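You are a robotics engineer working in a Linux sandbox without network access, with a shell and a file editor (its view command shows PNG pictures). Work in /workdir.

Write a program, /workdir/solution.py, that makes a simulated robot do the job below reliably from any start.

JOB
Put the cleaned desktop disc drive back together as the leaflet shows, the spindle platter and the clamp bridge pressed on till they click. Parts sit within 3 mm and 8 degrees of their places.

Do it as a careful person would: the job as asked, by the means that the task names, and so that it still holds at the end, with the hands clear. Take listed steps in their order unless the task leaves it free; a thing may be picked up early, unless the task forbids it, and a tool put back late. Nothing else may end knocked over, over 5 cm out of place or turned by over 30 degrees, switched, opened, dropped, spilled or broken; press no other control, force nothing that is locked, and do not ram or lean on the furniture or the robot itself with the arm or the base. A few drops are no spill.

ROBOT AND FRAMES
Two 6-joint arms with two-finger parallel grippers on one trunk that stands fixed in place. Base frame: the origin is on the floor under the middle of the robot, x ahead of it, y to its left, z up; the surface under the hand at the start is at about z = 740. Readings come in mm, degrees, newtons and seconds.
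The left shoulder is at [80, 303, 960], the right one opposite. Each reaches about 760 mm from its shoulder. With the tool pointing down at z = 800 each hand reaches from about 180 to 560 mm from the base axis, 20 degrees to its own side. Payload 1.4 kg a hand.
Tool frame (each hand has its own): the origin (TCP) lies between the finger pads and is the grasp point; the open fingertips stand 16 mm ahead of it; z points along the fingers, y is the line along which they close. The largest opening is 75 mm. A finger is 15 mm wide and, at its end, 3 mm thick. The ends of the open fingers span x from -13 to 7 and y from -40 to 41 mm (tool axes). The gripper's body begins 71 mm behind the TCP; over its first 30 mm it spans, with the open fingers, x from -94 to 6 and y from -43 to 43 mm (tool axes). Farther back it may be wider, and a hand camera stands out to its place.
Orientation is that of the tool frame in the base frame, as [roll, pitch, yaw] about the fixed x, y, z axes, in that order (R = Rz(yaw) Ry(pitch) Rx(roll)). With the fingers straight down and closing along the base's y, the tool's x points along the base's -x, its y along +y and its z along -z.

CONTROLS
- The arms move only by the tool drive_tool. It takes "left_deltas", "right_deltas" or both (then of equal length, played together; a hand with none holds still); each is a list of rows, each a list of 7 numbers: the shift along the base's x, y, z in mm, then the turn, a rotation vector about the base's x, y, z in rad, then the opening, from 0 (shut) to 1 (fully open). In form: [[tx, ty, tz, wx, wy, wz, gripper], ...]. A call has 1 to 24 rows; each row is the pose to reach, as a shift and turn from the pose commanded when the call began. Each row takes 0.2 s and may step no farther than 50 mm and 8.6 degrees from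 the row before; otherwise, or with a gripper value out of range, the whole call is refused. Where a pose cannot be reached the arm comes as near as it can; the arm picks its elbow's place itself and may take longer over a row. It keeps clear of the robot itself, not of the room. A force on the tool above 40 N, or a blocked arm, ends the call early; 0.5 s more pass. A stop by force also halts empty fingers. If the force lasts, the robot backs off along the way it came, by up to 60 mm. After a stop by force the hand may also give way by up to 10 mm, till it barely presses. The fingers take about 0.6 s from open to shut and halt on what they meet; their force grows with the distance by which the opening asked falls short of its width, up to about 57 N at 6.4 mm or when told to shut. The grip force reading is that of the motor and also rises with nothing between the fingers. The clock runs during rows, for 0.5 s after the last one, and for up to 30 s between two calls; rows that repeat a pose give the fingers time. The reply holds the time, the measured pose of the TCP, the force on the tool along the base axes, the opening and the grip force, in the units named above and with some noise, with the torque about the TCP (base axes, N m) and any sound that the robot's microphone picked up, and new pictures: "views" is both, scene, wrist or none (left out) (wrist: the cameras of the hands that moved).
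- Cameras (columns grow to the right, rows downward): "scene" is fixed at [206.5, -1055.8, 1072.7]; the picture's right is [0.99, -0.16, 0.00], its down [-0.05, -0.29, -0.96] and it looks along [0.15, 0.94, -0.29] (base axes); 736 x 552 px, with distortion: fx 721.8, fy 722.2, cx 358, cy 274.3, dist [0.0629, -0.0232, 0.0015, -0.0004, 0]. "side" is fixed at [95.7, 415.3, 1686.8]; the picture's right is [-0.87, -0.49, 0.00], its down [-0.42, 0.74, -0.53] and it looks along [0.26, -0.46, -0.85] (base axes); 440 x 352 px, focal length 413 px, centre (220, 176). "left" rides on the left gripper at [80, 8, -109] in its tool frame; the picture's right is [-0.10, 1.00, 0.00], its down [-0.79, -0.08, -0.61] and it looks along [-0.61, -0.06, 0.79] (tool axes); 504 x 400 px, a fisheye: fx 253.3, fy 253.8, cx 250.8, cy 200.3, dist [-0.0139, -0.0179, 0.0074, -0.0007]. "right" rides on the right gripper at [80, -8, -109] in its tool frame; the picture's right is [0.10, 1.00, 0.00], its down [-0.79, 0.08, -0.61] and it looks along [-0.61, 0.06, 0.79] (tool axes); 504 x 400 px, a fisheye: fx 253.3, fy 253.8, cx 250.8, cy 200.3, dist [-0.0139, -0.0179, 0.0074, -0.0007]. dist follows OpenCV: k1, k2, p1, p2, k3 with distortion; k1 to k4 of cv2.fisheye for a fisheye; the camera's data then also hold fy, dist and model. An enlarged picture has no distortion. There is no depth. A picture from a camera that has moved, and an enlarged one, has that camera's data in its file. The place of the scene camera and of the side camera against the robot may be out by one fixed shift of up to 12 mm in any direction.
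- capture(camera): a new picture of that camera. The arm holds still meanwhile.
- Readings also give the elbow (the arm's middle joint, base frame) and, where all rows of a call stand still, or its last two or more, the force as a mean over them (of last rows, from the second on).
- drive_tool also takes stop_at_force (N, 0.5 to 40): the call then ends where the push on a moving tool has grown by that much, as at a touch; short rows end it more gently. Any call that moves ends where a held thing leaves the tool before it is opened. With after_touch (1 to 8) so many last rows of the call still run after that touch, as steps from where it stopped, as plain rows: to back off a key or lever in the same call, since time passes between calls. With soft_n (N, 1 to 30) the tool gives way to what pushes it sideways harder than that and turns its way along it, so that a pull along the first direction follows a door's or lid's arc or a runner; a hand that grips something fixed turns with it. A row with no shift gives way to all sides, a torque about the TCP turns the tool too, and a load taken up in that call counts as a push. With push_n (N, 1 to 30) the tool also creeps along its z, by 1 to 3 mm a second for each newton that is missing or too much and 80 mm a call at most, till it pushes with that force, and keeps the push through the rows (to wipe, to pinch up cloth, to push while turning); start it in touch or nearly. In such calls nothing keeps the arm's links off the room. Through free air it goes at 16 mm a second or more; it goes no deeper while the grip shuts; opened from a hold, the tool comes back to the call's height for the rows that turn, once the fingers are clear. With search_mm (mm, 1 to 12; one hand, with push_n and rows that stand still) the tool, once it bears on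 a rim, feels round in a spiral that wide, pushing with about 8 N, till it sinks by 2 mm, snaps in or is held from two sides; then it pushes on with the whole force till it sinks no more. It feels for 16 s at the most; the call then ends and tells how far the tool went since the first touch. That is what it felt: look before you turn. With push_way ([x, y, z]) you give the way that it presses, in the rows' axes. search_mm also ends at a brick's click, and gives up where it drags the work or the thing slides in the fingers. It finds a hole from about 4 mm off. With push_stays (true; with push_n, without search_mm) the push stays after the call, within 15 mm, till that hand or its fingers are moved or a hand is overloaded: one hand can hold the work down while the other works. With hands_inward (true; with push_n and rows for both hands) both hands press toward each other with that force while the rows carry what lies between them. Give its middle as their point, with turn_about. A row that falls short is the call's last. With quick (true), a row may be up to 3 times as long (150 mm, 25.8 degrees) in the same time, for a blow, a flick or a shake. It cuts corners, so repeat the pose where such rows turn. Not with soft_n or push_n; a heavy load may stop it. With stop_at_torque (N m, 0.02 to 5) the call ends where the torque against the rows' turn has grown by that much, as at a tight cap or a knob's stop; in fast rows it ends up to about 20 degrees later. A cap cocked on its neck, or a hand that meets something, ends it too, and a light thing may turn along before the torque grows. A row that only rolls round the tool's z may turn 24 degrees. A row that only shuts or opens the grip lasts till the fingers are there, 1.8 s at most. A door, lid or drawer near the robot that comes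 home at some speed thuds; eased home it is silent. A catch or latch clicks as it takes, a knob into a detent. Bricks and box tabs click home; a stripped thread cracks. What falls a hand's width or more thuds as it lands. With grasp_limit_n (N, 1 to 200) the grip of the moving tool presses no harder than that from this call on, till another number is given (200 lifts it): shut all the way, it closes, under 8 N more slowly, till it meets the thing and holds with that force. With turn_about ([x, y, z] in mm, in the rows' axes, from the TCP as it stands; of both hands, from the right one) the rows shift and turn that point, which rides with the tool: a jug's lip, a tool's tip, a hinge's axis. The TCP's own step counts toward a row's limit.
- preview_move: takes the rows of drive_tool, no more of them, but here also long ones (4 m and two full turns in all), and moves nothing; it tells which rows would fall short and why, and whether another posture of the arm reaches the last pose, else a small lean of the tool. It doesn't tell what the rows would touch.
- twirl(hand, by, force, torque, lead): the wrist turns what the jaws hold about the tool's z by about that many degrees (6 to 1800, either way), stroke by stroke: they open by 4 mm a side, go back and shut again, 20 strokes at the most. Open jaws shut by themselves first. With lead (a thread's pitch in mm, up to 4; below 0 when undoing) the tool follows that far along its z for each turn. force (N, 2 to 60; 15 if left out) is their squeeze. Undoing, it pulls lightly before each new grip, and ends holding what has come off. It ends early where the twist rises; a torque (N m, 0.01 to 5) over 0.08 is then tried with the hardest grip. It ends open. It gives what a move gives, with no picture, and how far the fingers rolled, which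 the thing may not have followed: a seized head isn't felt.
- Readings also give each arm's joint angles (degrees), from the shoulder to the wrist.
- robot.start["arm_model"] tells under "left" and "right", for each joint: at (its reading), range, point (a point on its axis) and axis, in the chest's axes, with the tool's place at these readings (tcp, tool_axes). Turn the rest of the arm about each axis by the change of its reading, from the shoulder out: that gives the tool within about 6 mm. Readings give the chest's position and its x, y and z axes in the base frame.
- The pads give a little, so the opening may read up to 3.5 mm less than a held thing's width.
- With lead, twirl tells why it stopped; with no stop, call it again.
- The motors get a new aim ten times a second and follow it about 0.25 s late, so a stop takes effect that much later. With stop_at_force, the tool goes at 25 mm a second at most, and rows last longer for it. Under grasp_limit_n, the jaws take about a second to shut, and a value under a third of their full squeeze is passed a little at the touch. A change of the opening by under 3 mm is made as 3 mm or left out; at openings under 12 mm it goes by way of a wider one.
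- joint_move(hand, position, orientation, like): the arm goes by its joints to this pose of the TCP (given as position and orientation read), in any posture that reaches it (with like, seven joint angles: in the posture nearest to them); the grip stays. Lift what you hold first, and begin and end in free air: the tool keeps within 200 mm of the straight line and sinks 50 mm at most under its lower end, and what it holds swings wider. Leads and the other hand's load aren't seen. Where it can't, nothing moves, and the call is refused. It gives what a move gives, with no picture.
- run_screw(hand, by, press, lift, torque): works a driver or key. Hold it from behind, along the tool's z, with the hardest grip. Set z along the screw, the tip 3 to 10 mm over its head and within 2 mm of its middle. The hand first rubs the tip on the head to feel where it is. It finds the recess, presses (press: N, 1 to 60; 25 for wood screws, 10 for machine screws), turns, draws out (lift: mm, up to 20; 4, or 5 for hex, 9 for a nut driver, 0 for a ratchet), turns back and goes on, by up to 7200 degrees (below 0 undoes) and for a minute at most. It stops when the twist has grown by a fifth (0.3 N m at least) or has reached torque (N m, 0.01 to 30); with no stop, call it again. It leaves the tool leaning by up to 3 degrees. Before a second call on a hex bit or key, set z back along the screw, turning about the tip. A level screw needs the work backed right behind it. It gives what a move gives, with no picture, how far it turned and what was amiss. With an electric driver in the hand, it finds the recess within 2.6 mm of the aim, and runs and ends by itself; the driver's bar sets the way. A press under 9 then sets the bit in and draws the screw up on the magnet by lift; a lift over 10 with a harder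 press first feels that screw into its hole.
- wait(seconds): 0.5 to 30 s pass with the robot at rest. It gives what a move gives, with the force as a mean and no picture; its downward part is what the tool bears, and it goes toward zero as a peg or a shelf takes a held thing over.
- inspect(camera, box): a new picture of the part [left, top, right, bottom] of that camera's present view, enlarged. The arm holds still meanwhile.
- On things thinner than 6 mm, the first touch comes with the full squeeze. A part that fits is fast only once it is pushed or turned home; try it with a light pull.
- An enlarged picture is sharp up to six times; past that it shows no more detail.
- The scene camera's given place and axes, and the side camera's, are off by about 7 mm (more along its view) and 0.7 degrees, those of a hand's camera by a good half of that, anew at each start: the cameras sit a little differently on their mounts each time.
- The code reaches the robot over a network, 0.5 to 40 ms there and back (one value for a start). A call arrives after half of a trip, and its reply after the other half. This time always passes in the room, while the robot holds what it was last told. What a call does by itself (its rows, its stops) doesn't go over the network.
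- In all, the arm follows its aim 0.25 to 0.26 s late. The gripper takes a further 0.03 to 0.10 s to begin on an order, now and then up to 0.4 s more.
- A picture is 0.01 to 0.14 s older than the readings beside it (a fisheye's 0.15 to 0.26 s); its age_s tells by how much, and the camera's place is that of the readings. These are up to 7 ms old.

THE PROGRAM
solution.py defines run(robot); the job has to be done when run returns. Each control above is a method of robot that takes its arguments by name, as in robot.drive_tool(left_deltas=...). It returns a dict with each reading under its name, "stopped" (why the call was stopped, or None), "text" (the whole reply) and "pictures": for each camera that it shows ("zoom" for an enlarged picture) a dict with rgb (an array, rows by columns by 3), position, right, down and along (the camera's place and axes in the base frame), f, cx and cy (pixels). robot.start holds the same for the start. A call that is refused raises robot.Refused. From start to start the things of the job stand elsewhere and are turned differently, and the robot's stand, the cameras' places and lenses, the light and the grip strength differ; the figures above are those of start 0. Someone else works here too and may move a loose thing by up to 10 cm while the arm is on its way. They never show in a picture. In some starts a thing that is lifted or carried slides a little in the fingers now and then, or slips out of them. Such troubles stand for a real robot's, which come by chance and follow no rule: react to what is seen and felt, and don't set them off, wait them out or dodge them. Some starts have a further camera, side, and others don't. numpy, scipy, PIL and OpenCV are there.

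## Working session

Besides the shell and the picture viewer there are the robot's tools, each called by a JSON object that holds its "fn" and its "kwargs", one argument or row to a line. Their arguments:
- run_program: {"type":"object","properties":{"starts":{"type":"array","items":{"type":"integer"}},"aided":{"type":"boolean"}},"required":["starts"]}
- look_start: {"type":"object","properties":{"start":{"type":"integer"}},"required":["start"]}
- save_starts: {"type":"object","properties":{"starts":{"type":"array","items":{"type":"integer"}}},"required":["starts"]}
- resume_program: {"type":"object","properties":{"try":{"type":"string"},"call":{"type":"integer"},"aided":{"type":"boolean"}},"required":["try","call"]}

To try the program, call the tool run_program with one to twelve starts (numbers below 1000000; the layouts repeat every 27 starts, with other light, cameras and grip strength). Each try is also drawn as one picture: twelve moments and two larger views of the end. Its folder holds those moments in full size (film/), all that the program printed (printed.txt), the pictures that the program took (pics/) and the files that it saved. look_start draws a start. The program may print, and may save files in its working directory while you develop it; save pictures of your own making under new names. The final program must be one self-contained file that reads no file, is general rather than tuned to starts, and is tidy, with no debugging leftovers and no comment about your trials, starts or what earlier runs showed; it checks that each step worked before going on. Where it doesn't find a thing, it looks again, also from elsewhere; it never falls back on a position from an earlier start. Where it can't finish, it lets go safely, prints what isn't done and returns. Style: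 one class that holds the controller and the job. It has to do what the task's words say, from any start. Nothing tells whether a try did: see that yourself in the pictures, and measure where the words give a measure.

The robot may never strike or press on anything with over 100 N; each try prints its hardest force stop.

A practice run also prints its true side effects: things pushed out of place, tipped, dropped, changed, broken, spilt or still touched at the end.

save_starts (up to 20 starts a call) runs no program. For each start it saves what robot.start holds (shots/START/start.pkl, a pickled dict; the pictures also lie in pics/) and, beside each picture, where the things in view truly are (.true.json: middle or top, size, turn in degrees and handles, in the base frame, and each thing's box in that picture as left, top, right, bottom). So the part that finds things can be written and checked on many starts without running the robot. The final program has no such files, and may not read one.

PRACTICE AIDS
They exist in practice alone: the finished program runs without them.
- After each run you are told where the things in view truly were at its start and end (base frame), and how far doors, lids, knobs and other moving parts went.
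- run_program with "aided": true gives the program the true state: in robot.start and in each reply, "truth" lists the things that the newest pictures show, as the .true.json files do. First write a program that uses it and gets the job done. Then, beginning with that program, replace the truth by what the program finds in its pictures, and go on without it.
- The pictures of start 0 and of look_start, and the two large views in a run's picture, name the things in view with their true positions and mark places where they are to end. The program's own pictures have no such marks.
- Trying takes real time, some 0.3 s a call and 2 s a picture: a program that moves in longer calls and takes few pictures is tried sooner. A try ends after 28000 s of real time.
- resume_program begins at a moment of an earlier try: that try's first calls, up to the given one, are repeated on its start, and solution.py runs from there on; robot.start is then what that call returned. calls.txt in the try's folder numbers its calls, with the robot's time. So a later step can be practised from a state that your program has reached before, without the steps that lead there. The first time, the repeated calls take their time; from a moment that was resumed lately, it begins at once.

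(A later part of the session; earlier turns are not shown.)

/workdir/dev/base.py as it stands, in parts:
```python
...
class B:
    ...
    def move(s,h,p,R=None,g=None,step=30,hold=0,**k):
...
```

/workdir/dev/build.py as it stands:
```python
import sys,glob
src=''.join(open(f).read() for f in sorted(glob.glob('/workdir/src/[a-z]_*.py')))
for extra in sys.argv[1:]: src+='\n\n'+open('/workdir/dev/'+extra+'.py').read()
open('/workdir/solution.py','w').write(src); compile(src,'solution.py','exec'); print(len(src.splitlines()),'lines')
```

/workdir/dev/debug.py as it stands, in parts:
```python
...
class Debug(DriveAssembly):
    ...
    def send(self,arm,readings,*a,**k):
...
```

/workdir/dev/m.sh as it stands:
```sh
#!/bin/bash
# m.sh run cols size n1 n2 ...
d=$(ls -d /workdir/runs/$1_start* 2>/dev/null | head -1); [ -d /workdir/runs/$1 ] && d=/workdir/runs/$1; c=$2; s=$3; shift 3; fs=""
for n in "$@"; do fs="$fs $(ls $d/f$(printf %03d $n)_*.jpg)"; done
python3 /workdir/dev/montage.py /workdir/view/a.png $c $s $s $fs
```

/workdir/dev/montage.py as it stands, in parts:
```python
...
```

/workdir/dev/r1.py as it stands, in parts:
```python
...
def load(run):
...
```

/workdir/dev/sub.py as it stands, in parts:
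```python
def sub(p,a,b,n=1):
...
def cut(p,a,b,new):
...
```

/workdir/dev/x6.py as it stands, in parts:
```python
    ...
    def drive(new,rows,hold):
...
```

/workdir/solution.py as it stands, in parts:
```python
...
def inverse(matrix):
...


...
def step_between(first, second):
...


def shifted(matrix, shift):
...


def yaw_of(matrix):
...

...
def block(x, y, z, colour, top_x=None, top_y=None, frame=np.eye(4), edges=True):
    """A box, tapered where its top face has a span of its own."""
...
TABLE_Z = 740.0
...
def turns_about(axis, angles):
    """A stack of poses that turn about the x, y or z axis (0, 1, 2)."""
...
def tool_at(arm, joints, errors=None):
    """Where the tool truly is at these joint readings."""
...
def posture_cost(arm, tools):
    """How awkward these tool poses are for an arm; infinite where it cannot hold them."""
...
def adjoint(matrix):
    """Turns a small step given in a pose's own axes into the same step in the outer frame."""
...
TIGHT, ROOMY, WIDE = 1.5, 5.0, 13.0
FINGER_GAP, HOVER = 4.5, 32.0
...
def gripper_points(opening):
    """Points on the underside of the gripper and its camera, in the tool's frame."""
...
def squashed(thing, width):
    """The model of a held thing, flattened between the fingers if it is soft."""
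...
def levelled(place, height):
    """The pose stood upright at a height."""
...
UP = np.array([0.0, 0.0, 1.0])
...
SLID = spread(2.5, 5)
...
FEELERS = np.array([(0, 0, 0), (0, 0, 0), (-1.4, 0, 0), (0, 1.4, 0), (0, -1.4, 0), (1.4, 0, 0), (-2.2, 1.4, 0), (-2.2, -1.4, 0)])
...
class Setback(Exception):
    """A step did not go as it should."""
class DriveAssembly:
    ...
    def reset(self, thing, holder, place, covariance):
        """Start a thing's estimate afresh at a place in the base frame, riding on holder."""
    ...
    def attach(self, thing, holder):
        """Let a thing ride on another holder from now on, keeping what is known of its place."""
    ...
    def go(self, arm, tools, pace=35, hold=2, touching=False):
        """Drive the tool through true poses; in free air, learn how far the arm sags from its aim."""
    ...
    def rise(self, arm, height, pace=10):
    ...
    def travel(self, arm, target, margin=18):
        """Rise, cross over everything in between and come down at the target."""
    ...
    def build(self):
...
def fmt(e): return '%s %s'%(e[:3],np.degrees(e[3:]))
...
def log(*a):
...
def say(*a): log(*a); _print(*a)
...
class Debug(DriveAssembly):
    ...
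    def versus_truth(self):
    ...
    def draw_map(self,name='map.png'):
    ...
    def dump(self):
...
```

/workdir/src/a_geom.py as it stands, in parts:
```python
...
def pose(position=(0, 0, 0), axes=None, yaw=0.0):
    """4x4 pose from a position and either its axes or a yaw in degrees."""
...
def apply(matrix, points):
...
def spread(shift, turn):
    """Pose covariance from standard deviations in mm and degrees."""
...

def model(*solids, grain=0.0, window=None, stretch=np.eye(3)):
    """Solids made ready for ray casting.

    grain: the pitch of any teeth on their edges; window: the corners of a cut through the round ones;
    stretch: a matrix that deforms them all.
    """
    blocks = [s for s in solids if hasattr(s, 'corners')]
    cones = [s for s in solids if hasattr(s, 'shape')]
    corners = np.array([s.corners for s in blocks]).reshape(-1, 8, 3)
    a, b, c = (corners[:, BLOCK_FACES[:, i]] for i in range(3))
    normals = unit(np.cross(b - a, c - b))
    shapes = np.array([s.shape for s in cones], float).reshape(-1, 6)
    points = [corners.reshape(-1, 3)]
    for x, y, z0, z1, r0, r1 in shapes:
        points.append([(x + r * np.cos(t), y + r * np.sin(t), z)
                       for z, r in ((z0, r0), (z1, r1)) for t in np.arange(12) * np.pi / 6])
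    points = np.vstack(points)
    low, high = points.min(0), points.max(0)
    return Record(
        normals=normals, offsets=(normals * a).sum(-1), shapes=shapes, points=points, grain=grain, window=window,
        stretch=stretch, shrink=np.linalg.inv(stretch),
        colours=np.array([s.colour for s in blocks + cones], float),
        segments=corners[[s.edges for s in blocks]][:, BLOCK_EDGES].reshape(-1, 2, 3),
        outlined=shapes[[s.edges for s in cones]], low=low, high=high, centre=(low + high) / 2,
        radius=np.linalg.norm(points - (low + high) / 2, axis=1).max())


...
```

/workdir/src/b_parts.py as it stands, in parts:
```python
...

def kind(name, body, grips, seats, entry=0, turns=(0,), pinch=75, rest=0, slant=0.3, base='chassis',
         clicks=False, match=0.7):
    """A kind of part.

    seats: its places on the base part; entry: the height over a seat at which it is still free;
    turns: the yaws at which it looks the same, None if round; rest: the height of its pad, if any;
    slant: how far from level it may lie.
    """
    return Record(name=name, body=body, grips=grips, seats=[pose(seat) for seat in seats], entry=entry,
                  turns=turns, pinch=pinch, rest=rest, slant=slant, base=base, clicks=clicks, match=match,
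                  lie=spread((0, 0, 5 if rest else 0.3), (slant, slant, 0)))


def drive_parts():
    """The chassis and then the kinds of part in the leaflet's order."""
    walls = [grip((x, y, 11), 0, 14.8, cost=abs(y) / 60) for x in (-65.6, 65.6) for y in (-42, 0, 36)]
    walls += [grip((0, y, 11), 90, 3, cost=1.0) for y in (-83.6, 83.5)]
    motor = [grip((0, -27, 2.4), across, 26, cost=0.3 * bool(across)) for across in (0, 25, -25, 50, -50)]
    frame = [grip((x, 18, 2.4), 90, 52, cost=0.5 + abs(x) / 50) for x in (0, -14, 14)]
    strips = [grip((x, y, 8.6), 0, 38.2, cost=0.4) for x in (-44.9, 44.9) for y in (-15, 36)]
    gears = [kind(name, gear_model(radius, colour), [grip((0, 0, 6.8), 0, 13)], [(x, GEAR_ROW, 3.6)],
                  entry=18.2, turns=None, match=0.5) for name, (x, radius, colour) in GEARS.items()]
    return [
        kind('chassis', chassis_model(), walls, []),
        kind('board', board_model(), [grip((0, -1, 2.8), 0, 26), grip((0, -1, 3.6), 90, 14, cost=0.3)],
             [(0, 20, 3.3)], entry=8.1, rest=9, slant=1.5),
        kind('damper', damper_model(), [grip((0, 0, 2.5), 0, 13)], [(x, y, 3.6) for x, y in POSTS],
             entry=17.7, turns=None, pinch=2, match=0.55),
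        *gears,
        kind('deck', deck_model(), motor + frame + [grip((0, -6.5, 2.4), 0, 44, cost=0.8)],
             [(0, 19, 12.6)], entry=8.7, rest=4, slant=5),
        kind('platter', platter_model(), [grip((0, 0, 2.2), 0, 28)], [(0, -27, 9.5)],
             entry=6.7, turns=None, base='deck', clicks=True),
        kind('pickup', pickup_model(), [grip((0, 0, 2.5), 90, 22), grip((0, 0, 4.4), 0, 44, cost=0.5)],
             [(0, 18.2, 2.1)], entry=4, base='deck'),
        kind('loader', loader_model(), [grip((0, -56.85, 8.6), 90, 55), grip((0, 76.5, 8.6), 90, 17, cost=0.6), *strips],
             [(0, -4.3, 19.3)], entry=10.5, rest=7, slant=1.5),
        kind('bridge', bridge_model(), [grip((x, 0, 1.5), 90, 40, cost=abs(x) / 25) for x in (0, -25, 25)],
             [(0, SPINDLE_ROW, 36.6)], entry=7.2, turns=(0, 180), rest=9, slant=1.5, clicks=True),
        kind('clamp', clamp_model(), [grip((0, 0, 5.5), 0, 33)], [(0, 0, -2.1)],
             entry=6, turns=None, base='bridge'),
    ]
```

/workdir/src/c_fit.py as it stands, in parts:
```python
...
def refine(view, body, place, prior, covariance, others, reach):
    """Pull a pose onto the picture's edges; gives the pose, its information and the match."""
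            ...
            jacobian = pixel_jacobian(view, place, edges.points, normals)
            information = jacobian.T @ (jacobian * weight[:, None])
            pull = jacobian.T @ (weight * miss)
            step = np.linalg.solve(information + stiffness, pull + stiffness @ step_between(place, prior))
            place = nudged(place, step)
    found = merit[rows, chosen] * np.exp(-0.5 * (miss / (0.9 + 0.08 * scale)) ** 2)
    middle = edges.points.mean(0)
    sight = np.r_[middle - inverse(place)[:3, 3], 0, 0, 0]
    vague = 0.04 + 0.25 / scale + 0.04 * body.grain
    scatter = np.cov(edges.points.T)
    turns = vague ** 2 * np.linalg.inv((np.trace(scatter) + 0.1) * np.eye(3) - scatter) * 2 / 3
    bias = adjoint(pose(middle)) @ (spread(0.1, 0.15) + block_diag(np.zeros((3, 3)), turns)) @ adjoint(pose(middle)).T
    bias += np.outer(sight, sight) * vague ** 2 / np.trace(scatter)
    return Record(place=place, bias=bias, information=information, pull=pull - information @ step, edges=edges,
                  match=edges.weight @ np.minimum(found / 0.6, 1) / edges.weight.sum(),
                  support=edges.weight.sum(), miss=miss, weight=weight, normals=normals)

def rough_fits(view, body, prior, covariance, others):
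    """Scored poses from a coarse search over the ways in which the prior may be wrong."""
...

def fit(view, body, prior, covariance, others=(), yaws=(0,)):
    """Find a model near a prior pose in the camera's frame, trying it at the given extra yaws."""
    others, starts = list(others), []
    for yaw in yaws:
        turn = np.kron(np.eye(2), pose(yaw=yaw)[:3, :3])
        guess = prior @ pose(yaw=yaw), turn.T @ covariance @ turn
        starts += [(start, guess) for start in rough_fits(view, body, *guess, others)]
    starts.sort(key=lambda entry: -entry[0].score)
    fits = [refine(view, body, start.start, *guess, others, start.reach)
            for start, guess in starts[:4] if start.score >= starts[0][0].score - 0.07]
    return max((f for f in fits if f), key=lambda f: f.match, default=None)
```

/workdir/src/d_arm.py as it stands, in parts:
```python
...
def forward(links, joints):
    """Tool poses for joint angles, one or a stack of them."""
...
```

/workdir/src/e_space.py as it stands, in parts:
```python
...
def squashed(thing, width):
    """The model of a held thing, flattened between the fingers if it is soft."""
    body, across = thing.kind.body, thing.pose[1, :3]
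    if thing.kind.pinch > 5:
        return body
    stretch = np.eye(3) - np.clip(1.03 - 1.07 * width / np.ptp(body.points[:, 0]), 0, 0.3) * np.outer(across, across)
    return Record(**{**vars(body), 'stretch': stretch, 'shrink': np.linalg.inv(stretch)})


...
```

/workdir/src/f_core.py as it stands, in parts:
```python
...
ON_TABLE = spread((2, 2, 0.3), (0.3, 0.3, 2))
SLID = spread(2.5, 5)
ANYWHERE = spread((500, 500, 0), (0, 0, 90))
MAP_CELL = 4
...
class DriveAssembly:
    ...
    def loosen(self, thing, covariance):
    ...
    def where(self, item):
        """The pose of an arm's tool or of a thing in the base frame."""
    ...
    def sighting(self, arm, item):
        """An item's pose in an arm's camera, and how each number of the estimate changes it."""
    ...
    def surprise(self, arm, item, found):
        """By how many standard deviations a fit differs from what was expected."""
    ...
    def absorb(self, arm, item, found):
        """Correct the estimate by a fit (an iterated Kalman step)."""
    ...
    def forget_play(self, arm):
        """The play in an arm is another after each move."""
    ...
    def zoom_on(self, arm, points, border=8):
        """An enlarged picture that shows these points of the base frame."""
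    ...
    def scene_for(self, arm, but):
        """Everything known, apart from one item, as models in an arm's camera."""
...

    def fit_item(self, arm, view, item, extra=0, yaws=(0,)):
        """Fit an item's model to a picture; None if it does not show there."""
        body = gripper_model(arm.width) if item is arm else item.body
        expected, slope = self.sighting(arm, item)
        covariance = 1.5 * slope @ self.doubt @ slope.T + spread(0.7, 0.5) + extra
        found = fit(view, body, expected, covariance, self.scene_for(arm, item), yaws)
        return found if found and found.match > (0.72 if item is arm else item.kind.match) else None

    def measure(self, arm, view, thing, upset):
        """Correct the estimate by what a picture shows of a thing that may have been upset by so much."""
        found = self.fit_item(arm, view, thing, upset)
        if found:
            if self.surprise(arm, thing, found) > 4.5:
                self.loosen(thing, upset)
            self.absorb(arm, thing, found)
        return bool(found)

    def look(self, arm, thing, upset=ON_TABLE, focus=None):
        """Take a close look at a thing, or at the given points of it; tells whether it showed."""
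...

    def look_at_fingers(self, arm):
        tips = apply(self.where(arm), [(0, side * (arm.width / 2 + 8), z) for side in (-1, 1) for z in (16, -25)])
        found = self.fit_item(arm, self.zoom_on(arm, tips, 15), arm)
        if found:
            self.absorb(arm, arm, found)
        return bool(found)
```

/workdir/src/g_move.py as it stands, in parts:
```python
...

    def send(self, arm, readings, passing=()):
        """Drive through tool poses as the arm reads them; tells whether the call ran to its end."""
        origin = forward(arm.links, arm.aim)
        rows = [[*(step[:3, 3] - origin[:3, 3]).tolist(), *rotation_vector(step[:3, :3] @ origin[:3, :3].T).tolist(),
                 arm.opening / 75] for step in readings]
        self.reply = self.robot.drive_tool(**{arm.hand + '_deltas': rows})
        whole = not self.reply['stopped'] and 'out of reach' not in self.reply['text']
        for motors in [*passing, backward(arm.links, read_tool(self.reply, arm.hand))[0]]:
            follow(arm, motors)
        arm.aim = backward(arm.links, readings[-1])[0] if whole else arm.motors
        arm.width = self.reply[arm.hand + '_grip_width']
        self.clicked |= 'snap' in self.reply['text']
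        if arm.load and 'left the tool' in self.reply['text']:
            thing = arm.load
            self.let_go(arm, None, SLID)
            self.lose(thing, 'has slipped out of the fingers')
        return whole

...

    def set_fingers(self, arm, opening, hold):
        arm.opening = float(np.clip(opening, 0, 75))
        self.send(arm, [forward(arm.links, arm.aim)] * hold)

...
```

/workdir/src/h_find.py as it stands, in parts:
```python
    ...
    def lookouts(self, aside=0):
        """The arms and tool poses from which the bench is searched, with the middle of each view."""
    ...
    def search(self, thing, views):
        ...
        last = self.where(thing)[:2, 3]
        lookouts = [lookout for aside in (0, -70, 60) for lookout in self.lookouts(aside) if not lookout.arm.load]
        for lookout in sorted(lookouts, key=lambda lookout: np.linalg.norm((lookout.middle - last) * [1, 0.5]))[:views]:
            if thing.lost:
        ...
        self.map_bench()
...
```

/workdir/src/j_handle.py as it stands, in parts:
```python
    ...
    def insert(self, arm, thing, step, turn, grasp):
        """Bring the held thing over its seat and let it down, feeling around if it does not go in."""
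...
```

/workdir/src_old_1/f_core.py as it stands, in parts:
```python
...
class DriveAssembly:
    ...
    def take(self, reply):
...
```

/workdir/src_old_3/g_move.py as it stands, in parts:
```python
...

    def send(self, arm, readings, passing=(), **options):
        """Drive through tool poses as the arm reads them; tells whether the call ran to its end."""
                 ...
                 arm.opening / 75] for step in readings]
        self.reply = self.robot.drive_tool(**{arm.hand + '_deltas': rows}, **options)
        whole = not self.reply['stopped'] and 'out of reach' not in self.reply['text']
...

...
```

```bash
cd /workdir && grep -h -B1 "^f[0-9]* " runs/025_start25/log.txt runs/026_start21/log.txt runs/026_start12/log.txt | grep -v "^--" | awk 'NR%2{a=$0;next}{n=split($0,w," "); print a, w[n-5]}' | cut -c1-120; dev/m.sh 025_start25 4 400 6 10 26 30 && cp view/a.png view/b.png && dev/m.sh 026_start21 4 400 6 18 22 41 && python3 -c "
import cv2,numpy as np
cv2.imwrite('view/a.png',np.vstack([cv2.imread('view/b.png'),cv2.imread('view/a.png')]))"
```

```text
   f006 r damper m=0.86 n=137 s=2.7 [ 0.9  1.1 -1.5] [ 1.2 -2.  -0.4] w8.4
   f010 r damper m=0.92 n=163 s=3.7 [ 0.3 -1.2  3.3] [ 0.2 -0.2 -0.2] w10.3
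   f014 r damper m=0.90 n=157 s=1.2 [-0.1  0.8  0.9] [ 0.2 -0.4 -1.5] w11.0
   f018 r damper m=0.81 n=160 s=4.9 [ 0.8 -0.1  2.7] [2.  1.  0.5] w9.5
   f022 r damper m=0.76 n=145 s=3.9 [1.4 0.  1.7] [-0.3 -1.6 -0.5] w8.7
   f026 r damper m=0.86 n=159 s=2.2 [ 0.4 -0.9  1.3] [1.4 0.7 0.4] w10.6
   f030 r damper m=0.41 n=155 s=2.8 [ 0.3  0.4 -1.9] [0.4 0.7 1.1] REJECT w11.4
   f034 r damper m=0.89 n=157 s=2.0 [-1.3  1.3  0.7] [1.6 1.  0.7] w9.9
   f038 r damper m=0.80 n=160 s=1.8 [0.2 0.7 0.7] [ 1.5 -1.4  0.7] w9.1
   f042 r damper m=0.90 n=122 s=1.2 [-0.4 -0.9 -0. ] [-0.2 -0.  -0.2] w8.0
   f046 r red gear m=0.80 n=282 s=0.5 [-0.  -0.3 -0.3] [ 0.4  0.3 -0.3] w12.5
   f050 r red gear m=0.72 n=260 s=2.8 [ 0.1 -1.   1.1] [ 0.3  0.  -0.9] w12.2
   f054 r red gear m=0.78 n=272 s=2.2 [-0.1  1.5 -0.2] [ 0.9  0.2 -0.3] w12.2
   f058 r red gear m=0.79 n=255 s=1.8 [-0.5 -0.3 -1.1] [ 1.5  1.6 -1.5] w11.8
   f006 r damper m=0.93 n=149 s=2.9 [-0.9 -1.4  0.5] [-0.7 -0.   0.3] w11.6
   f010 r damper m=0.92 n=154 s=1.8 [ 0.  -1.1  1. ] [-0.  -0.1  0.1] w11.6
   f014 r damper m=0.91 n=153 s=1.3 [-0.2  0.1  1.1] [-0.8 -0.   0.7] w11.2
   f018 r damper m=0.55 n=161 s=7.2 [ 0.9 -2.5  3.1] [-3.6 -5.8 -2.6] REJECT w11.2
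   f022 r damper m=0.90 n=154 s=1.7 [-0.4  0.5  2. ] [ 0.2 -0.2 -0.3] w11.2
   f029 r damper m=0.90 n=153 s=1.4 [-0.5  0.2  1.5] [-0.2  0.  -0.1] w11.4
   f033 r damper m=0.88 n=151 s=1.6 [-1.3  0.4  0.3] [-0.  -0.2  0.6] w11.4
   f037 r damper m=0.91 n=152 s=3.7 [ 0.1 -1.4  1.3] [-0.1  0.2 -1.2] w11.6
   f041 r damper m=0.12 n=199 s=19.5 [-7.   5.5 -5. ] [-4.6  7.8  0.1] REJECT w11.2
   f045 r damper m=0.91 n=151 s=6.1 [ 0.1 -1.7  3.1] [ 0.3 -1.   1. ] w11.2
   f049 r damper m=0.78 n=182 s=3.3 [-1.   0.9  3.2] [ 0.6 -0.9 -2.1] w11.6
   f053 r damper m=0.91 n=152 s=1.6 [-1.   0.2  1.2] [ 0.7  0.8 -1.3] w11.2
   f057 r damper m=0.85 n=149 s=0.9 [-0.2  0.4  0.8] [ 0.2 -0.6 -0.6] w11.2
   f061 r damper m=0.89 n=152 s=0.3 [-0.1  0.1  0.1] [-0.1 -0.3  0.1] w11.6
   f006 r damper m=0.86 n=161 s=2.9 [-0.3  0.9 -1.4] [-0.1 -0.3  3. ] w11.2
   f010 r damper m=0.89 n=159 s=1.4 [-0.1  1.1  1.7] [ 0.3 -0.3  0.6] w11.2
   f017 r damper m=0.87 n=153 s=4.7 [ 1.2 -1.8  1.3] [-0.6  0.7 -0.6] w11.2
   f021 r damper m=0.88 n=159 s=1.5 [ 0.5 -0.9 -0.1] [-0.2 -0.6  0.7] w11.2
   f025 r damper m=0.90 n=157 s=2.1 [ 0.9 -0.5  0.5] [-0.2 -0.2  0.1] w11.7
   f029 r damper m=0.91 n=160 s=2.0 [-1.4  1.2  1.4] [ 0.1 -0.2 -0.8] w11.2
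   f033 r damper m=0.90 n=159 s=3.1 [ 0.2 -1.1  1.5] [ 0.2 -0.4  0.2] w11.4
   f037 r damper m=0.88 n=158 s=1.0 [-0.8  0.1  0.4] [ 0.2 -0.4  0.3] w11.5
   f041 r damper m=0.90 n=162 s=1.8 [-0.4  0.1  1.9] [ 0.4 -0.5  0.2] w11.2
   f045 r damper m=0.89 n=154 s=1.6 [-1.2 -1.9 -0.1] [ 0.1 -0.4  0.1] w11.4
   f049 r damper m=0.90 n=158 s=1.2 [-1.  -0.9  0.8] [ 0.1 -0.3 -0. ] w11.4
   f053 r damper m=0.85 n=157 s=3.8 [ 1.3 -1.2  0.9] [ 0.8 -0.6  0. ] w11.2
   f057 r damper m=0.89 n=151 s=1.1 [0.1 0.2 0.6] [ 0.4 -1.   0.7] w11.4
   f061 r damper m=0.88 n=156 s=4.4 [ 0.9 -0.9  2.2] [ 0.5 -0.9  0.8] w11.2
```

View /workdir/view/a.png

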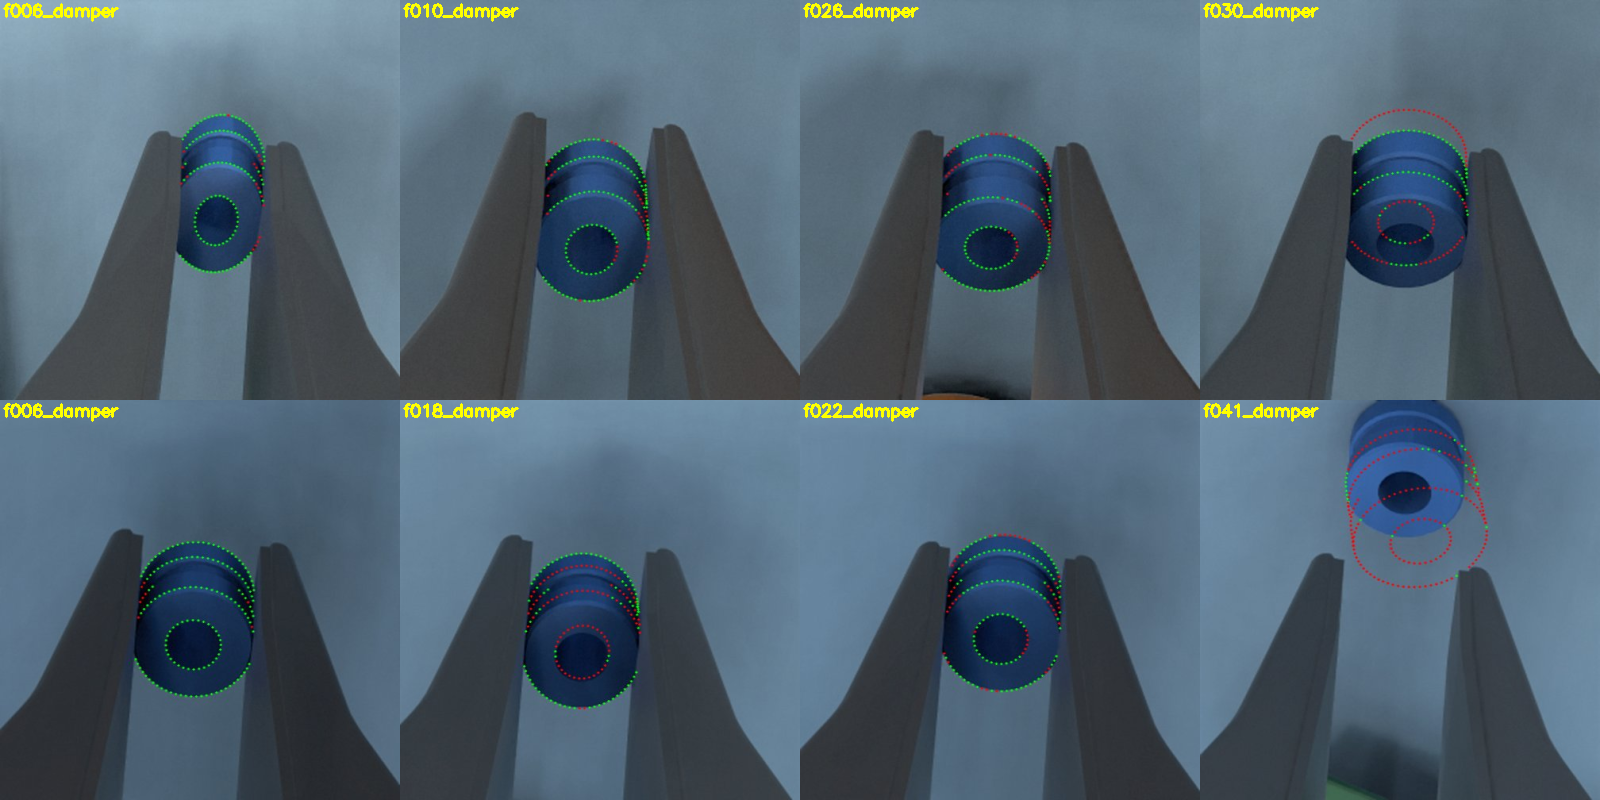

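```bash
cd /workdir && cp -r src src_old_4 && cat dev/sub.py && cat > /tmp/ed1.py <<'E'
import sys; sys.path.insert(0,'/workdir/dev')
from sub import sub,cut
# parts
sub('a_geom','''grain=grain, window=window,
        stretch=stretch, shrink=np.linalg.inv(stretch),''','''grain=grain, window=window,
        stretch=np.eye(3), shrink=np.eye(3), vagueness=0.04 + 0.04 * grain,''')
sub('a_geom','def model(*solids, grain=0.0, window=None, stretch=np.eye(3)):','def model(*solids, grain=0.0, window=None):')
sub('a_geom','''the corners of a cut through the round ones;
    stretch: a matrix that deforms them all.
''','''the corners of a cut through the round ones.
''')
sub('c_fit','vague = 0.04 + 0.25 / scale + 0.04 * body.grain','vague = body.vagueness + 0.25 / scale')
sub('b_parts','pinch=75, rest=0','squeeze=200, rest=0')
sub('b_parts','turns=turns, pinch=pinch,','turns=turns, squeeze=squeeze, soft=squeeze < 8,')
sub('b_parts','''    slant: how far from level it may lie.''','''    slant: how far from level it may lie; squeeze: the force in N that it is gripped with, at most.''')
sub('b_parts','pinch=2, match=0.55','squeeze=4, match=0.55')
sub('b_parts','entry=18.2, turns=None, match=0.5','entry=18.2, turns=None, squeeze=25, match=0.5')
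sub('e_space','if thing.kind.pinch > 5:','if not thing.kind.soft:')
sub('e_space',"'shrink': np.linalg.inv(stretch)})","'shrink': np.linalg.inv(stretch), 'vagueness': 0.3})")
s=open('/workdir/src/c_fit.py').read()
s=s[:s.index('def fit(view')]+'''def fit(view, body, prior, covariance, others=()):
    """Find a model near a prior pose in the camera's frame; after a poor match, search again more finely."""
    def fits_from(place, share):
        starts = rough_fits(view, body, place, share * covariance, others)
        fits = [refine(view, body, start.start, prior, covariance, others, start.reach)
                for start in starts if start.score >= starts[0].score - 0.07]
        return [each for each in fits if each]

    others = list(others)
    best = max(fits_from(prior, 1), key=lambda each: each.match, default=None)
    if best and 0.3 < best.match < 0.72:
        best = max([best, *fits_from(prior, 0.1), *fits_from(best.place, 0.1)], key=lambda each: each.match)
    return best
'''
open('/workdir/src/c_fit.py','w').write(s)
sub('f_core','def fit_item(self, arm, view, item, extra=0, yaws=(0,)):','def fit_item(self, arm, view, item, extra=0, change=np.eye(4)):')
sub('f_core','fit(view, body, expected, covariance, self.scene_for(arm, item), yaws)','fit(view, body, expected @ change, covariance, self.scene_for(arm, item))')
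sub('f_core','''SLID = spread(2.5, 5)
''','''SLID, NUDGED = spread(2.5, 5), spread(0.5, 0.4)
PADS = pose((0, 0, 12))
''')
cut('f_core','    def measure(','    def look_at_fingers(','''    def look(self, arm, thing, upset=ON_TABLE):
        """Take a close look at a thing that may have been upset by so much; tells whether it showed."""
        self.forget_play(arm)
        expected, slope = self.sighting(arm, thing)
        unsure = np.sqrt(np.linalg.eigvalsh((slope @ self.doubt @ slope.T + upset)[:3, :3])[-1])
        border = 6 + 2 * unsure / np.linalg.norm(expected[:3, 3]) * arm.lens['f']
        found = self.fit_item(arm, self.zoom_on(arm, apply(self.where(thing), thing.body.points), border), thing, upset)
        if found:
            if self.surprise(arm, thing, found) > 4.5:
                self.loosen(thing, upset)
            self.absorb(arm, thing, found)
        return bool(found)

''')
sub('g_move','def send(self, arm, readings, passing=()):','def send(self, arm, readings, passing=(), **options):')
sub('g_move',"self.robot.drive_tool(**{arm.hand + '_deltas': rows})","self.robot.drive_tool(**{arm.hand + '_deltas': rows}, **options)")
sub('g_move','def set_fingers(self, arm, opening, hold):','def set_fingers(self, arm, opening, force=200):')
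sub('g_move','self.send(arm, [forward(arm.links, arm.aim)] * hold)','self.send(arm, [forward(arm.links, arm.aim)] * 3, grasp_limit_n=force)')
sub('h_find',' for lookout in self.lookouts(aside) if not lookout.arm.load]',' for lookout in self.lookouts(aside)]')
E
python3 /tmp/ed1.py
```

```text
def sub(p,a,b,n=1):
    p='/workdir/'+p; s=open(p).read(); assert a in s,(p,a); open(p,'w').write(s.replace(a,b,n))
def cut(p,a,b,new):
    p='/workdir/'+p; s=open(p).read(); i=s.index(a); k=s.index(b,i) if b else len(s); open(p,'w').write(s[:i]+new+s[k:])Traceback (most recent call last):
  File "/tmp/ed1.py", line 4, in <module>
    sub('a_geom','''grain=grain, window=window,
    ~~~^^^^^^^^^^^^^^^^^^^^^^^^^^^^^^^^^^^^^^^^
            stretch=stretch, shrink=np.linalg.inv(stretch),''','''grain=grain, window=window,
            ^^^^^^^^^^^^^^^^^^^^^^^^^^^^^^^^^^^^^^^^^^^^^^^^^^^^^^^^^^^^^^^^^^^^^^^^^^^^^^^^^
            stretch=np.eye(3), shrink=np.eye(3), vagueness=0.04 + 0.04 * grain,''')
            ^^^^^^^^^^^^^^^^^^^^^^^^^^^^^^^^^^^^^^^^^^^^^^^^^^^^^^^^^^^^^^^^^^^^^^^
  File "/workdir/dev/sub.py", line 2, in sub
    p='/workdir/'+p; s=open(p).read(); assert a in s,(p,a); open(p,'w').write(s.replace(a,b,n))
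                       ~~~~^^^
FileNotFoundError: [Errno 2] No such file or directory: '/workdir/a_geom'
```

```bash
cd /workdir && cat > dev/sub.py <<'E'
def _p(p): return '/workdir/'+(p if '/' in p else 'src/'+p+'.py')
def sub(p,a,b,n=1):
    p=_p(p); s=open(p).read(); assert a in s,(p,a); open(p,'w').write(s.replace(a,b,n))
def cut(p,a,b,new):
    p=_p(p); s=open(p).read(); i=s.index(a); k=s.index(b,i) if b else len(s); open(p,'w').write(s[:i]+new+s[k:])
E
python3 /tmp/ed1.py && cat > src/j_handle.py <<'E'

    # ------------------------------------------------------------ taking and putting down

    def lose(self, thing, why):
        thing.lost = True
        raise Setback(f'the {thing.kind.name} {why}')

    def sight(self, arm, thing, upset=ON_TABLE):
        """Look at a thing under the hand, from higher up if need be."""
        if not self.look(arm, thing, upset):
            self.rise(arm, 45)
            if not self.look(arm, thing, upset):
                self.lose(thing, 'is not where it should be')

    def shut_on(self, arm, thing, grasp):
        """Shut the fingers on a thing; on a soft one, again and again until they hold it lightly."""
        self.set_fingers(arm, 0, thing.kind.squeeze)
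        for _ in range(5):
            if thing.kind.soft and arm.width < grasp.width - 2.3:
                self.set_fingers(arm, grasp.width + 5)
                self.set_fingers(arm, 0, thing.kind.squeeze)

    def pick(self, arm, thing, grasp):
        """Take a thing up."""
        def target(height):
            return shifted(self.where(thing) @ grasp.tool, UP * height)

        clear, arm.opening = thing.kind.body.high[2] - grasp.level + 4, grasp.opening
        self.travel(arm, target(clear + 20))
        self.sight(arm, thing)
        self.go(arm, [target(clear + 1)], pace=10)
        if not self.look(arm, thing):
            self.rise(arm, 20)
            self.sight(arm, thing)
        self.settle(arm, target(clear), 1.5)
        self.go(arm, [target(0.5)], pace=5, hold=1)
        self.settle(arm, target(0), 2)
        self.forget_play(arm)
        holder, taken_at = thing.holder, self.where(arm)
        self.attach(thing, arm)
        self.loosen(thing, grasp.upset)
        self.shut_on(arm, thing, grasp)
        arm.load, arm.hold = thing, grasp
        if abs(arm.width - grasp.width) < 4.5:
            self.rise(arm, 20, pace=6)
            if self.check_grip(arm):
                return
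            self.go(arm, [taken_at], pace=5, touching=True)
        self.let_go(arm, holder, SLID)
        self.rise(arm, clear + 20)
        self.sight(arm, thing, SLID)
        raise Setback(f'the {thing.kind.name} was not gripped well')

    def check_grip(self, arm):
        """Measure how the held thing lies in the fingers, where it may slide or swivel; tells whether it showed."""
        thing = arm.load
        thing.body, pads = squashed(thing, arm.width), inverse(thing.pose) @ PADS
        slide = adjoint(pads) @ spread((1.2, 0.5, 1.2), (2, 7, 2)) @ adjoint(pads).T + spread((0, 0, 3), 0)
        view = self.zoom_on(arm, apply(self.where(thing), thing.body.points), 16)
        fits = [self.fit_item(arm, view, thing, slide)]
        if not fits[0] or fits[0].match < thing.kind.match + 0.1:
            fits += [self.fit_item(arm, view, thing, slide, pads @ turns_about(1, angle) @ inverse(pads))
                     for angle in np.radians([-24, -12, 12, 24])]
        found = max(filter(None, fits), key=lambda each: each.match, default=None)
        if found:
            if self.surprise(arm, thing, found) > 3.5:
                self.loosen(thing, 3 * slide)
            self.absorb(arm, thing, found)
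        return bool(found)

    def tool_for(self, thing, goal, grasp):
        """Where the tool must be for the thing that it holds to be at its goal."""
        if thing.kind.turns is None:
            twist = grasp.tool[:3, :3] @ thing.pose[:3, :3]
            goal = goal @ pose(yaw=np.degrees(np.arctan2(twist[1, 0] - twist[0, 1], twist[0, 0] + twist[1, 1])))
        return goal @ inverse(thing.pose)

    def can_hold(self, arm, tool):
        """Whether a loaded arm reaches a pose of its tool, and its gripper has room there."""
        gaps = self.gaps(apply(tool, gripper_points(round(arm.width))), TIGHT, [arm.load])
        return np.isfinite(posture_cost(arm, np.array([tool, shifted(tool, UP * HOVER)]))).all() and gaps.min() > -1.5

    def let_go(self, arm, holder, upset):
        """Open the fingers a little and leave the held thing to a new holder."""
        thing, arm.load = arm.load, None
        self.attach(thing, holder)
        self.loosen(thing, upset)
        thing.body = thing.kind.body
        self.set_fingers(arm, arm.width + 9)

    def set_down(self, arm, thing, goal, grasp):
        """Stand the held thing on the table, aslant if the arm cannot level it."""
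        def target(height):
            tool = self.tool_for(thing, goal, grasp)
            if not self.can_hold(arm, tool):
                tool = goal @ grasp.tool
                lowest = apply(tool, np.vstack([apply(thing.pose, thing.body.points), gripper_points(round(arm.width))]))
                height += TABLE_Z - lowest[:, 2].min()
            return shifted(tool, UP * height)

        self.travel(arm, target(18 + thing.body.radius / 5))
        self.check_grip(arm)
        self.go(arm, [target(18), target(5)], pace=5, hold=1)
        self.go(arm, [target(-2)], pace=2.5, hold=1, touching=True)
        self.bear(arm, arm.motors, 1 + 3 * (thing is self.chassis))
        self.let_go(arm, None, 0 * ON_TABLE)
        thing.pose = levelled(thing.pose, TABLE_Z)
        self.doubt[thing.block[2:5], :] = self.doubt[:, thing.block[2:5]] = 0
        self.loosen(thing, ON_TABLE)
        self.rise(arm, thing.body.high[2] - grasp.level + 24)
        self.sight(arm, thing)

    # ------------------------------------------------------------ fitting a part

    def marks(self):
        """The chassis and the parts last fitted that tell how it is turned."""
        return [self.chassis] + [step.part for step in self.steps if step.part and step.kind.turns][-2:]

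    def look_at_seat(self, arm, step):
        """Measure the drive around a step's seat, by what shows best first; tells whether any of it showed."""
        around = apply(self.where(step.base) @ step.seat, [(x, y, 5) for x in (-50, 50) for y in (-50, 50)])
        view, fits = self.zoom_on(arm, around), []
        for mark in self.marks():
            carry = adjoint(inverse(self.where(mark)) @ self.where(self.chassis))
            found = self.fit_item(arm, view, mark, carry @ ON_TABLE @ carry.T)
            if found and found.support > 80:
                fits.append((mark, found))
        fits.sort(key=lambda pair: (0.6 - pair[1].match) * min(pair[1].support, 300))
        for rank, (mark, found) in enumerate(fits):
            if self.surprise(arm, mark, found) > 4:
                if found.match < 0.8:
                    continue
                self.loosen(*((mark, NUDGED) if rank else (self.chassis, ON_TABLE)))
            self.absorb(arm, mark, found)
        return bool(fits)

    def learn_seat(self, arm, step, tool):
        """Look at a seat with the empty hand, for a part so wide that it will hide most of the drive."""
        for mark in self.marks()[1:]:
            self.loosen(mark, NUDGED)
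        for height in (60, 25):
            self.travel(arm, shifted(tool, UP * height))
            if not self.look_at_seat(arm, step):
                self.lose(self.chassis, 'is not where it should be')

    def click_home(self, arm):
        """Press the held thing down harder and harder until it clicks."""
        rest = arm.motors
        for force in range(8, 33, 3):
            if self.clicked or not self.bear(arm, rest, force):
                break

    def insert(self, arm, thing, step, turn, grasp):
        """Bring the held thing over its seat and let it down, feeling around if it does not go in."""
        def goal():
            return self.where(step.base) @ step.seat @ turn

        def target(height, aside=0):
            return shifted(self.tool_for(thing, goal(), grasp), UP * height + aside)

        def height():
            self.check_grip(arm)
            self.look_at_seat(arm, step)
            print('  offset', step_between(goal(), self.where(thing)) * [1, 1, 1, 57, 57, 57], self.reply[arm.hand + '_wrist_force'])
            return self.where(thing)[2, 3] - goal()[2, 3]

        kind, entry, self.clicked = step.kind, step.kind.entry, False
        self.travel(arm, target(entry + 16 + thing.body.radius / 5))
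        if not self.look_at_seat(arm, step):
            self.lose(self.chassis, 'is not where it should be')
        for aside in FEELERS @ pose(yaw=-np.degrees(arm.joints[0]))[:3, :3].T:
            if not (self.check_grip(arm) and self.can_hold(arm, target(0))):
                raise Setback(f'the {kind.name} has slid in the fingers')
            self.go(arm, [target(entry + 12, aside), target(entry + 4, aside)], pace=6)
            height()
            self.settle(arm, target(entry + 2.5, aside), 0.7)
            self.go(arm, [target(max(entry - 6.5, -2), aside)], pace=2, touching=True)
            if height() < entry - 2.5 or kind.clicks:
                self.go(arm, [target(-2, aside / 2)], pace=3, touching=True)
                self.bear(arm, arm.motors, 3.5)
                if kind.clicks:
                    self.click_home(arm)
                self.bear(arm, arm.motors, 1)
                if self.clicked if kind.clicks else height() < max(2.5, entry - 10):
                    return
            self.go(arm, [shifted(self.where(arm), UP * (target(entry + 8)[2, 3] - self.where(arm)[2, 3]))], pace=4)
        raise Setback(f'the {kind.name} does not go in')

    def fit_part(self, arm, thing, step, goal, grasp):
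        """Fit the held thing, let go of it and check that it has clicked home or is seen in its place."""
        turn = pose(yaw=yaw_of(inverse(self.where(step.base) @ step.seat) @ goal))
        self.insert(arm, thing, step, turn, grasp)
        self.let_go(arm, step.base, spread((1, 1, 2), 2))
        if step.kind.clicks:
            self.reset(thing, step.base, self.where(step.base) @ step.seat @ turn, NUDGED)
            step.part, thing.step = thing, step
        self.rise(arm, thing.body.high[2] - grasp.level + 22)
        self.look_at_seat(arm, step)
        if not step.part:
            self.sight(arm, thing, spread((2, 2, 4), 4))
            miss = step_between(step.seat @ turn, thing.pose)
            print('  seated', thing.kind.name, miss * [1, 1, 1, 57, 57, 57])
            if np.linalg.norm(miss[:3]) > 2.8 or np.degrees(np.linalg.norm(miss[3:6 if thing.kind.turns else 5])) > 6:
                raise Setback(f'the {thing.kind.name} does not sit in its place')
            step.part, thing.step = thing, step
E
python3 - <<'E'
import sys; sys.path.insert(0,'/workdir/dev')
from sub import sub,cut
sub('k_job','''            if move.step and thing.body.radius > 100:
                self.travel(arm, shifted(move.goal @ move.give.tool, UP * 45))
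                self.look_at_seat(arm, move.step)
            self.pick(arm, thing, move.take)
            arm.hold = move.take
''','''            if move.step and thing.body.radius > 75:
                self.learn_seat(arm, move.step, move.goal @ move.give.tool)
            self.pick(arm, thing, move.take)
''')
E
cat > dev/x9.py <<'E'
def show(m): return '%s %s%d w%d'%(m.thing.kind.name,m.arm.hand[0].upper(),m.take.tilt,m.take.width)+(' SEAT' if m.step else ' >(%d,%d,%d)'%(*m.goal[:2,3],yaw_of(m.goal)))+' [%.1f]'%m.cost
class Abort(BaseException): pass
def print(*a):
    if str(a[0]).startswith(('Setback','Not fit','The drive')):
        say('f%03d'%Debug.count,str(a[0])[:110])
        Job.setbacks+=1
        if Job.setbacks>Job.most or 'does not go in' in a[0]: raise Abort()
    else: log(*a)
import io
class _P(pickle.Pickler):
    def persistent_id(s,o): return 'Thing' if o is Thing else None
class _U(pickle.Unpickler):
    def persistent_load(s,p): return Thing
class Job(Debug):
    moves=0; feels=0; setbacks=0; most=6
    def dump_state(self):
        _P(open('state%d.pkl'%Job.calls,'wb')).dump({k:v for k,v in self.__dict__.items() if k not in('robot','reply','shots')})
    def load_state(self,path):
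        self.__dict__.update(_U(open(path,'rb')).load())
    def next_move(self,step):
        if STATES: self.dump_state()
        return super().next_move(step)
    def carry_out(self,m):
        Job.moves+=1; log('==',show(m),'t=%.0f real %.0f call %d'%(self.reply['t'],time.time()-Debug.t0,Job.calls)); super().carry_out(m)
    def survey(self):
        super().survey(); self.draw_map(); log('lost',[t.kind.name for t in self.things if t.lost],'off',self.versus_truth())
    def pick(self,arm,th,g):
        super().pick(arm,th,g); log('  picked w %.1f F %.1f'%(arm.width,self.reply[arm.hand+'_grasp_force']),fmt(step_between(inverse(g.tool),th.pose)))
    def check_grip(self,arm):
        th=arm.load; b=th.pose; r=super().check_grip(arm); e=step_between(b,th.pose)
        if np.degrees(np.linalg.norm(e[3:5]))>4 or np.linalg.norm(e[:3])>3: log('  SLID',th.kind.name,fmt(e))
        return r
    def let_go(self,arm,holder,upset):
        if 'left the tool' in self.reply['text']: log('  SLIP',arm.load.kind.name,'at',self.where(arm.load)[:3,3])
        super().let_go(arm,holder,upset)
    def bear(self,arm,rest,force):
        r=super().bear(arm,rest,force); log('  bear',force,self.reply[arm.hand+'_wrist_force'],self.where(arm)[:3,3]-tool_at(arm,rest)[:3,3]); return r
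    def settle(self,arm,target,tol):
        if tol==0.7: Job.feels+=1
        super().settle(arm,target,tol)
class Counting:
    def __init__(s,r): s.r=r
    def __getattr__(s,n):
        a=getattr(s.r,n)
        if n in('drive_tool','inspect','capture','wait'):
            def f(**k): Job.calls+=1; return a(**k)
            return f
        return a
STATES=False
def run(robot):
    j=Job(Counting(robot))
    try: j.build()
    except Abort: pass
    finally: j.dump(); say('moves',Job.moves,'plunges',Job.feels,'real %.0f cpu %.0f'%(time.time()-Debug.t0,time.process_time()))
E
python3 dev/build.py debug x9 && python3 -m pyflakes solution.py 2>&1 | head; df -h /workdir | tail -1; du -sh runs
```

```text
1966 lines
python3.13: No module named pyflakes
/dev/vda        252G  5.2G   76G   7% /
3.5G	runs
```

```bash
cd /workdir && python3 - <<'E'
import sys; sys.path.insert(0,'/workdir/dev')
from sub import sub,cut
cut('dev/x9.py','class _P(','class Job(','''class _P(pickle.Pickler):
    def persistent_id(s,o): return 'Thing' if o is Thing else o.name if type(o) is Record and hasattr(o,'reliefs') else None
class _U(pickle.Unpickler):
    def persistent_load(s,p): return Thing if p=='Thing' else s.kinds[p]
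''')
cut('dev/x9.py','    def dump_state','    def next_move','''    def dump_state(self):
        with open('state%d.pkl'%Job.calls,'wb') as f: _P(f).dump({k:v for k,v in self.__dict__.items() if k not in('robot','reply','shots','kinds')})
    def load_state(self,path):
        u=_U(open(path,'rb')); u.kinds=self.kinds; self.__dict__.update(u.load())
        for t in self.things: t.body=t.kind.body
''')
sub('dev/x9.py','STATES=False','STATES=True')
E
python3 dev/build.py debug x9
```

```text
1967 lines
```

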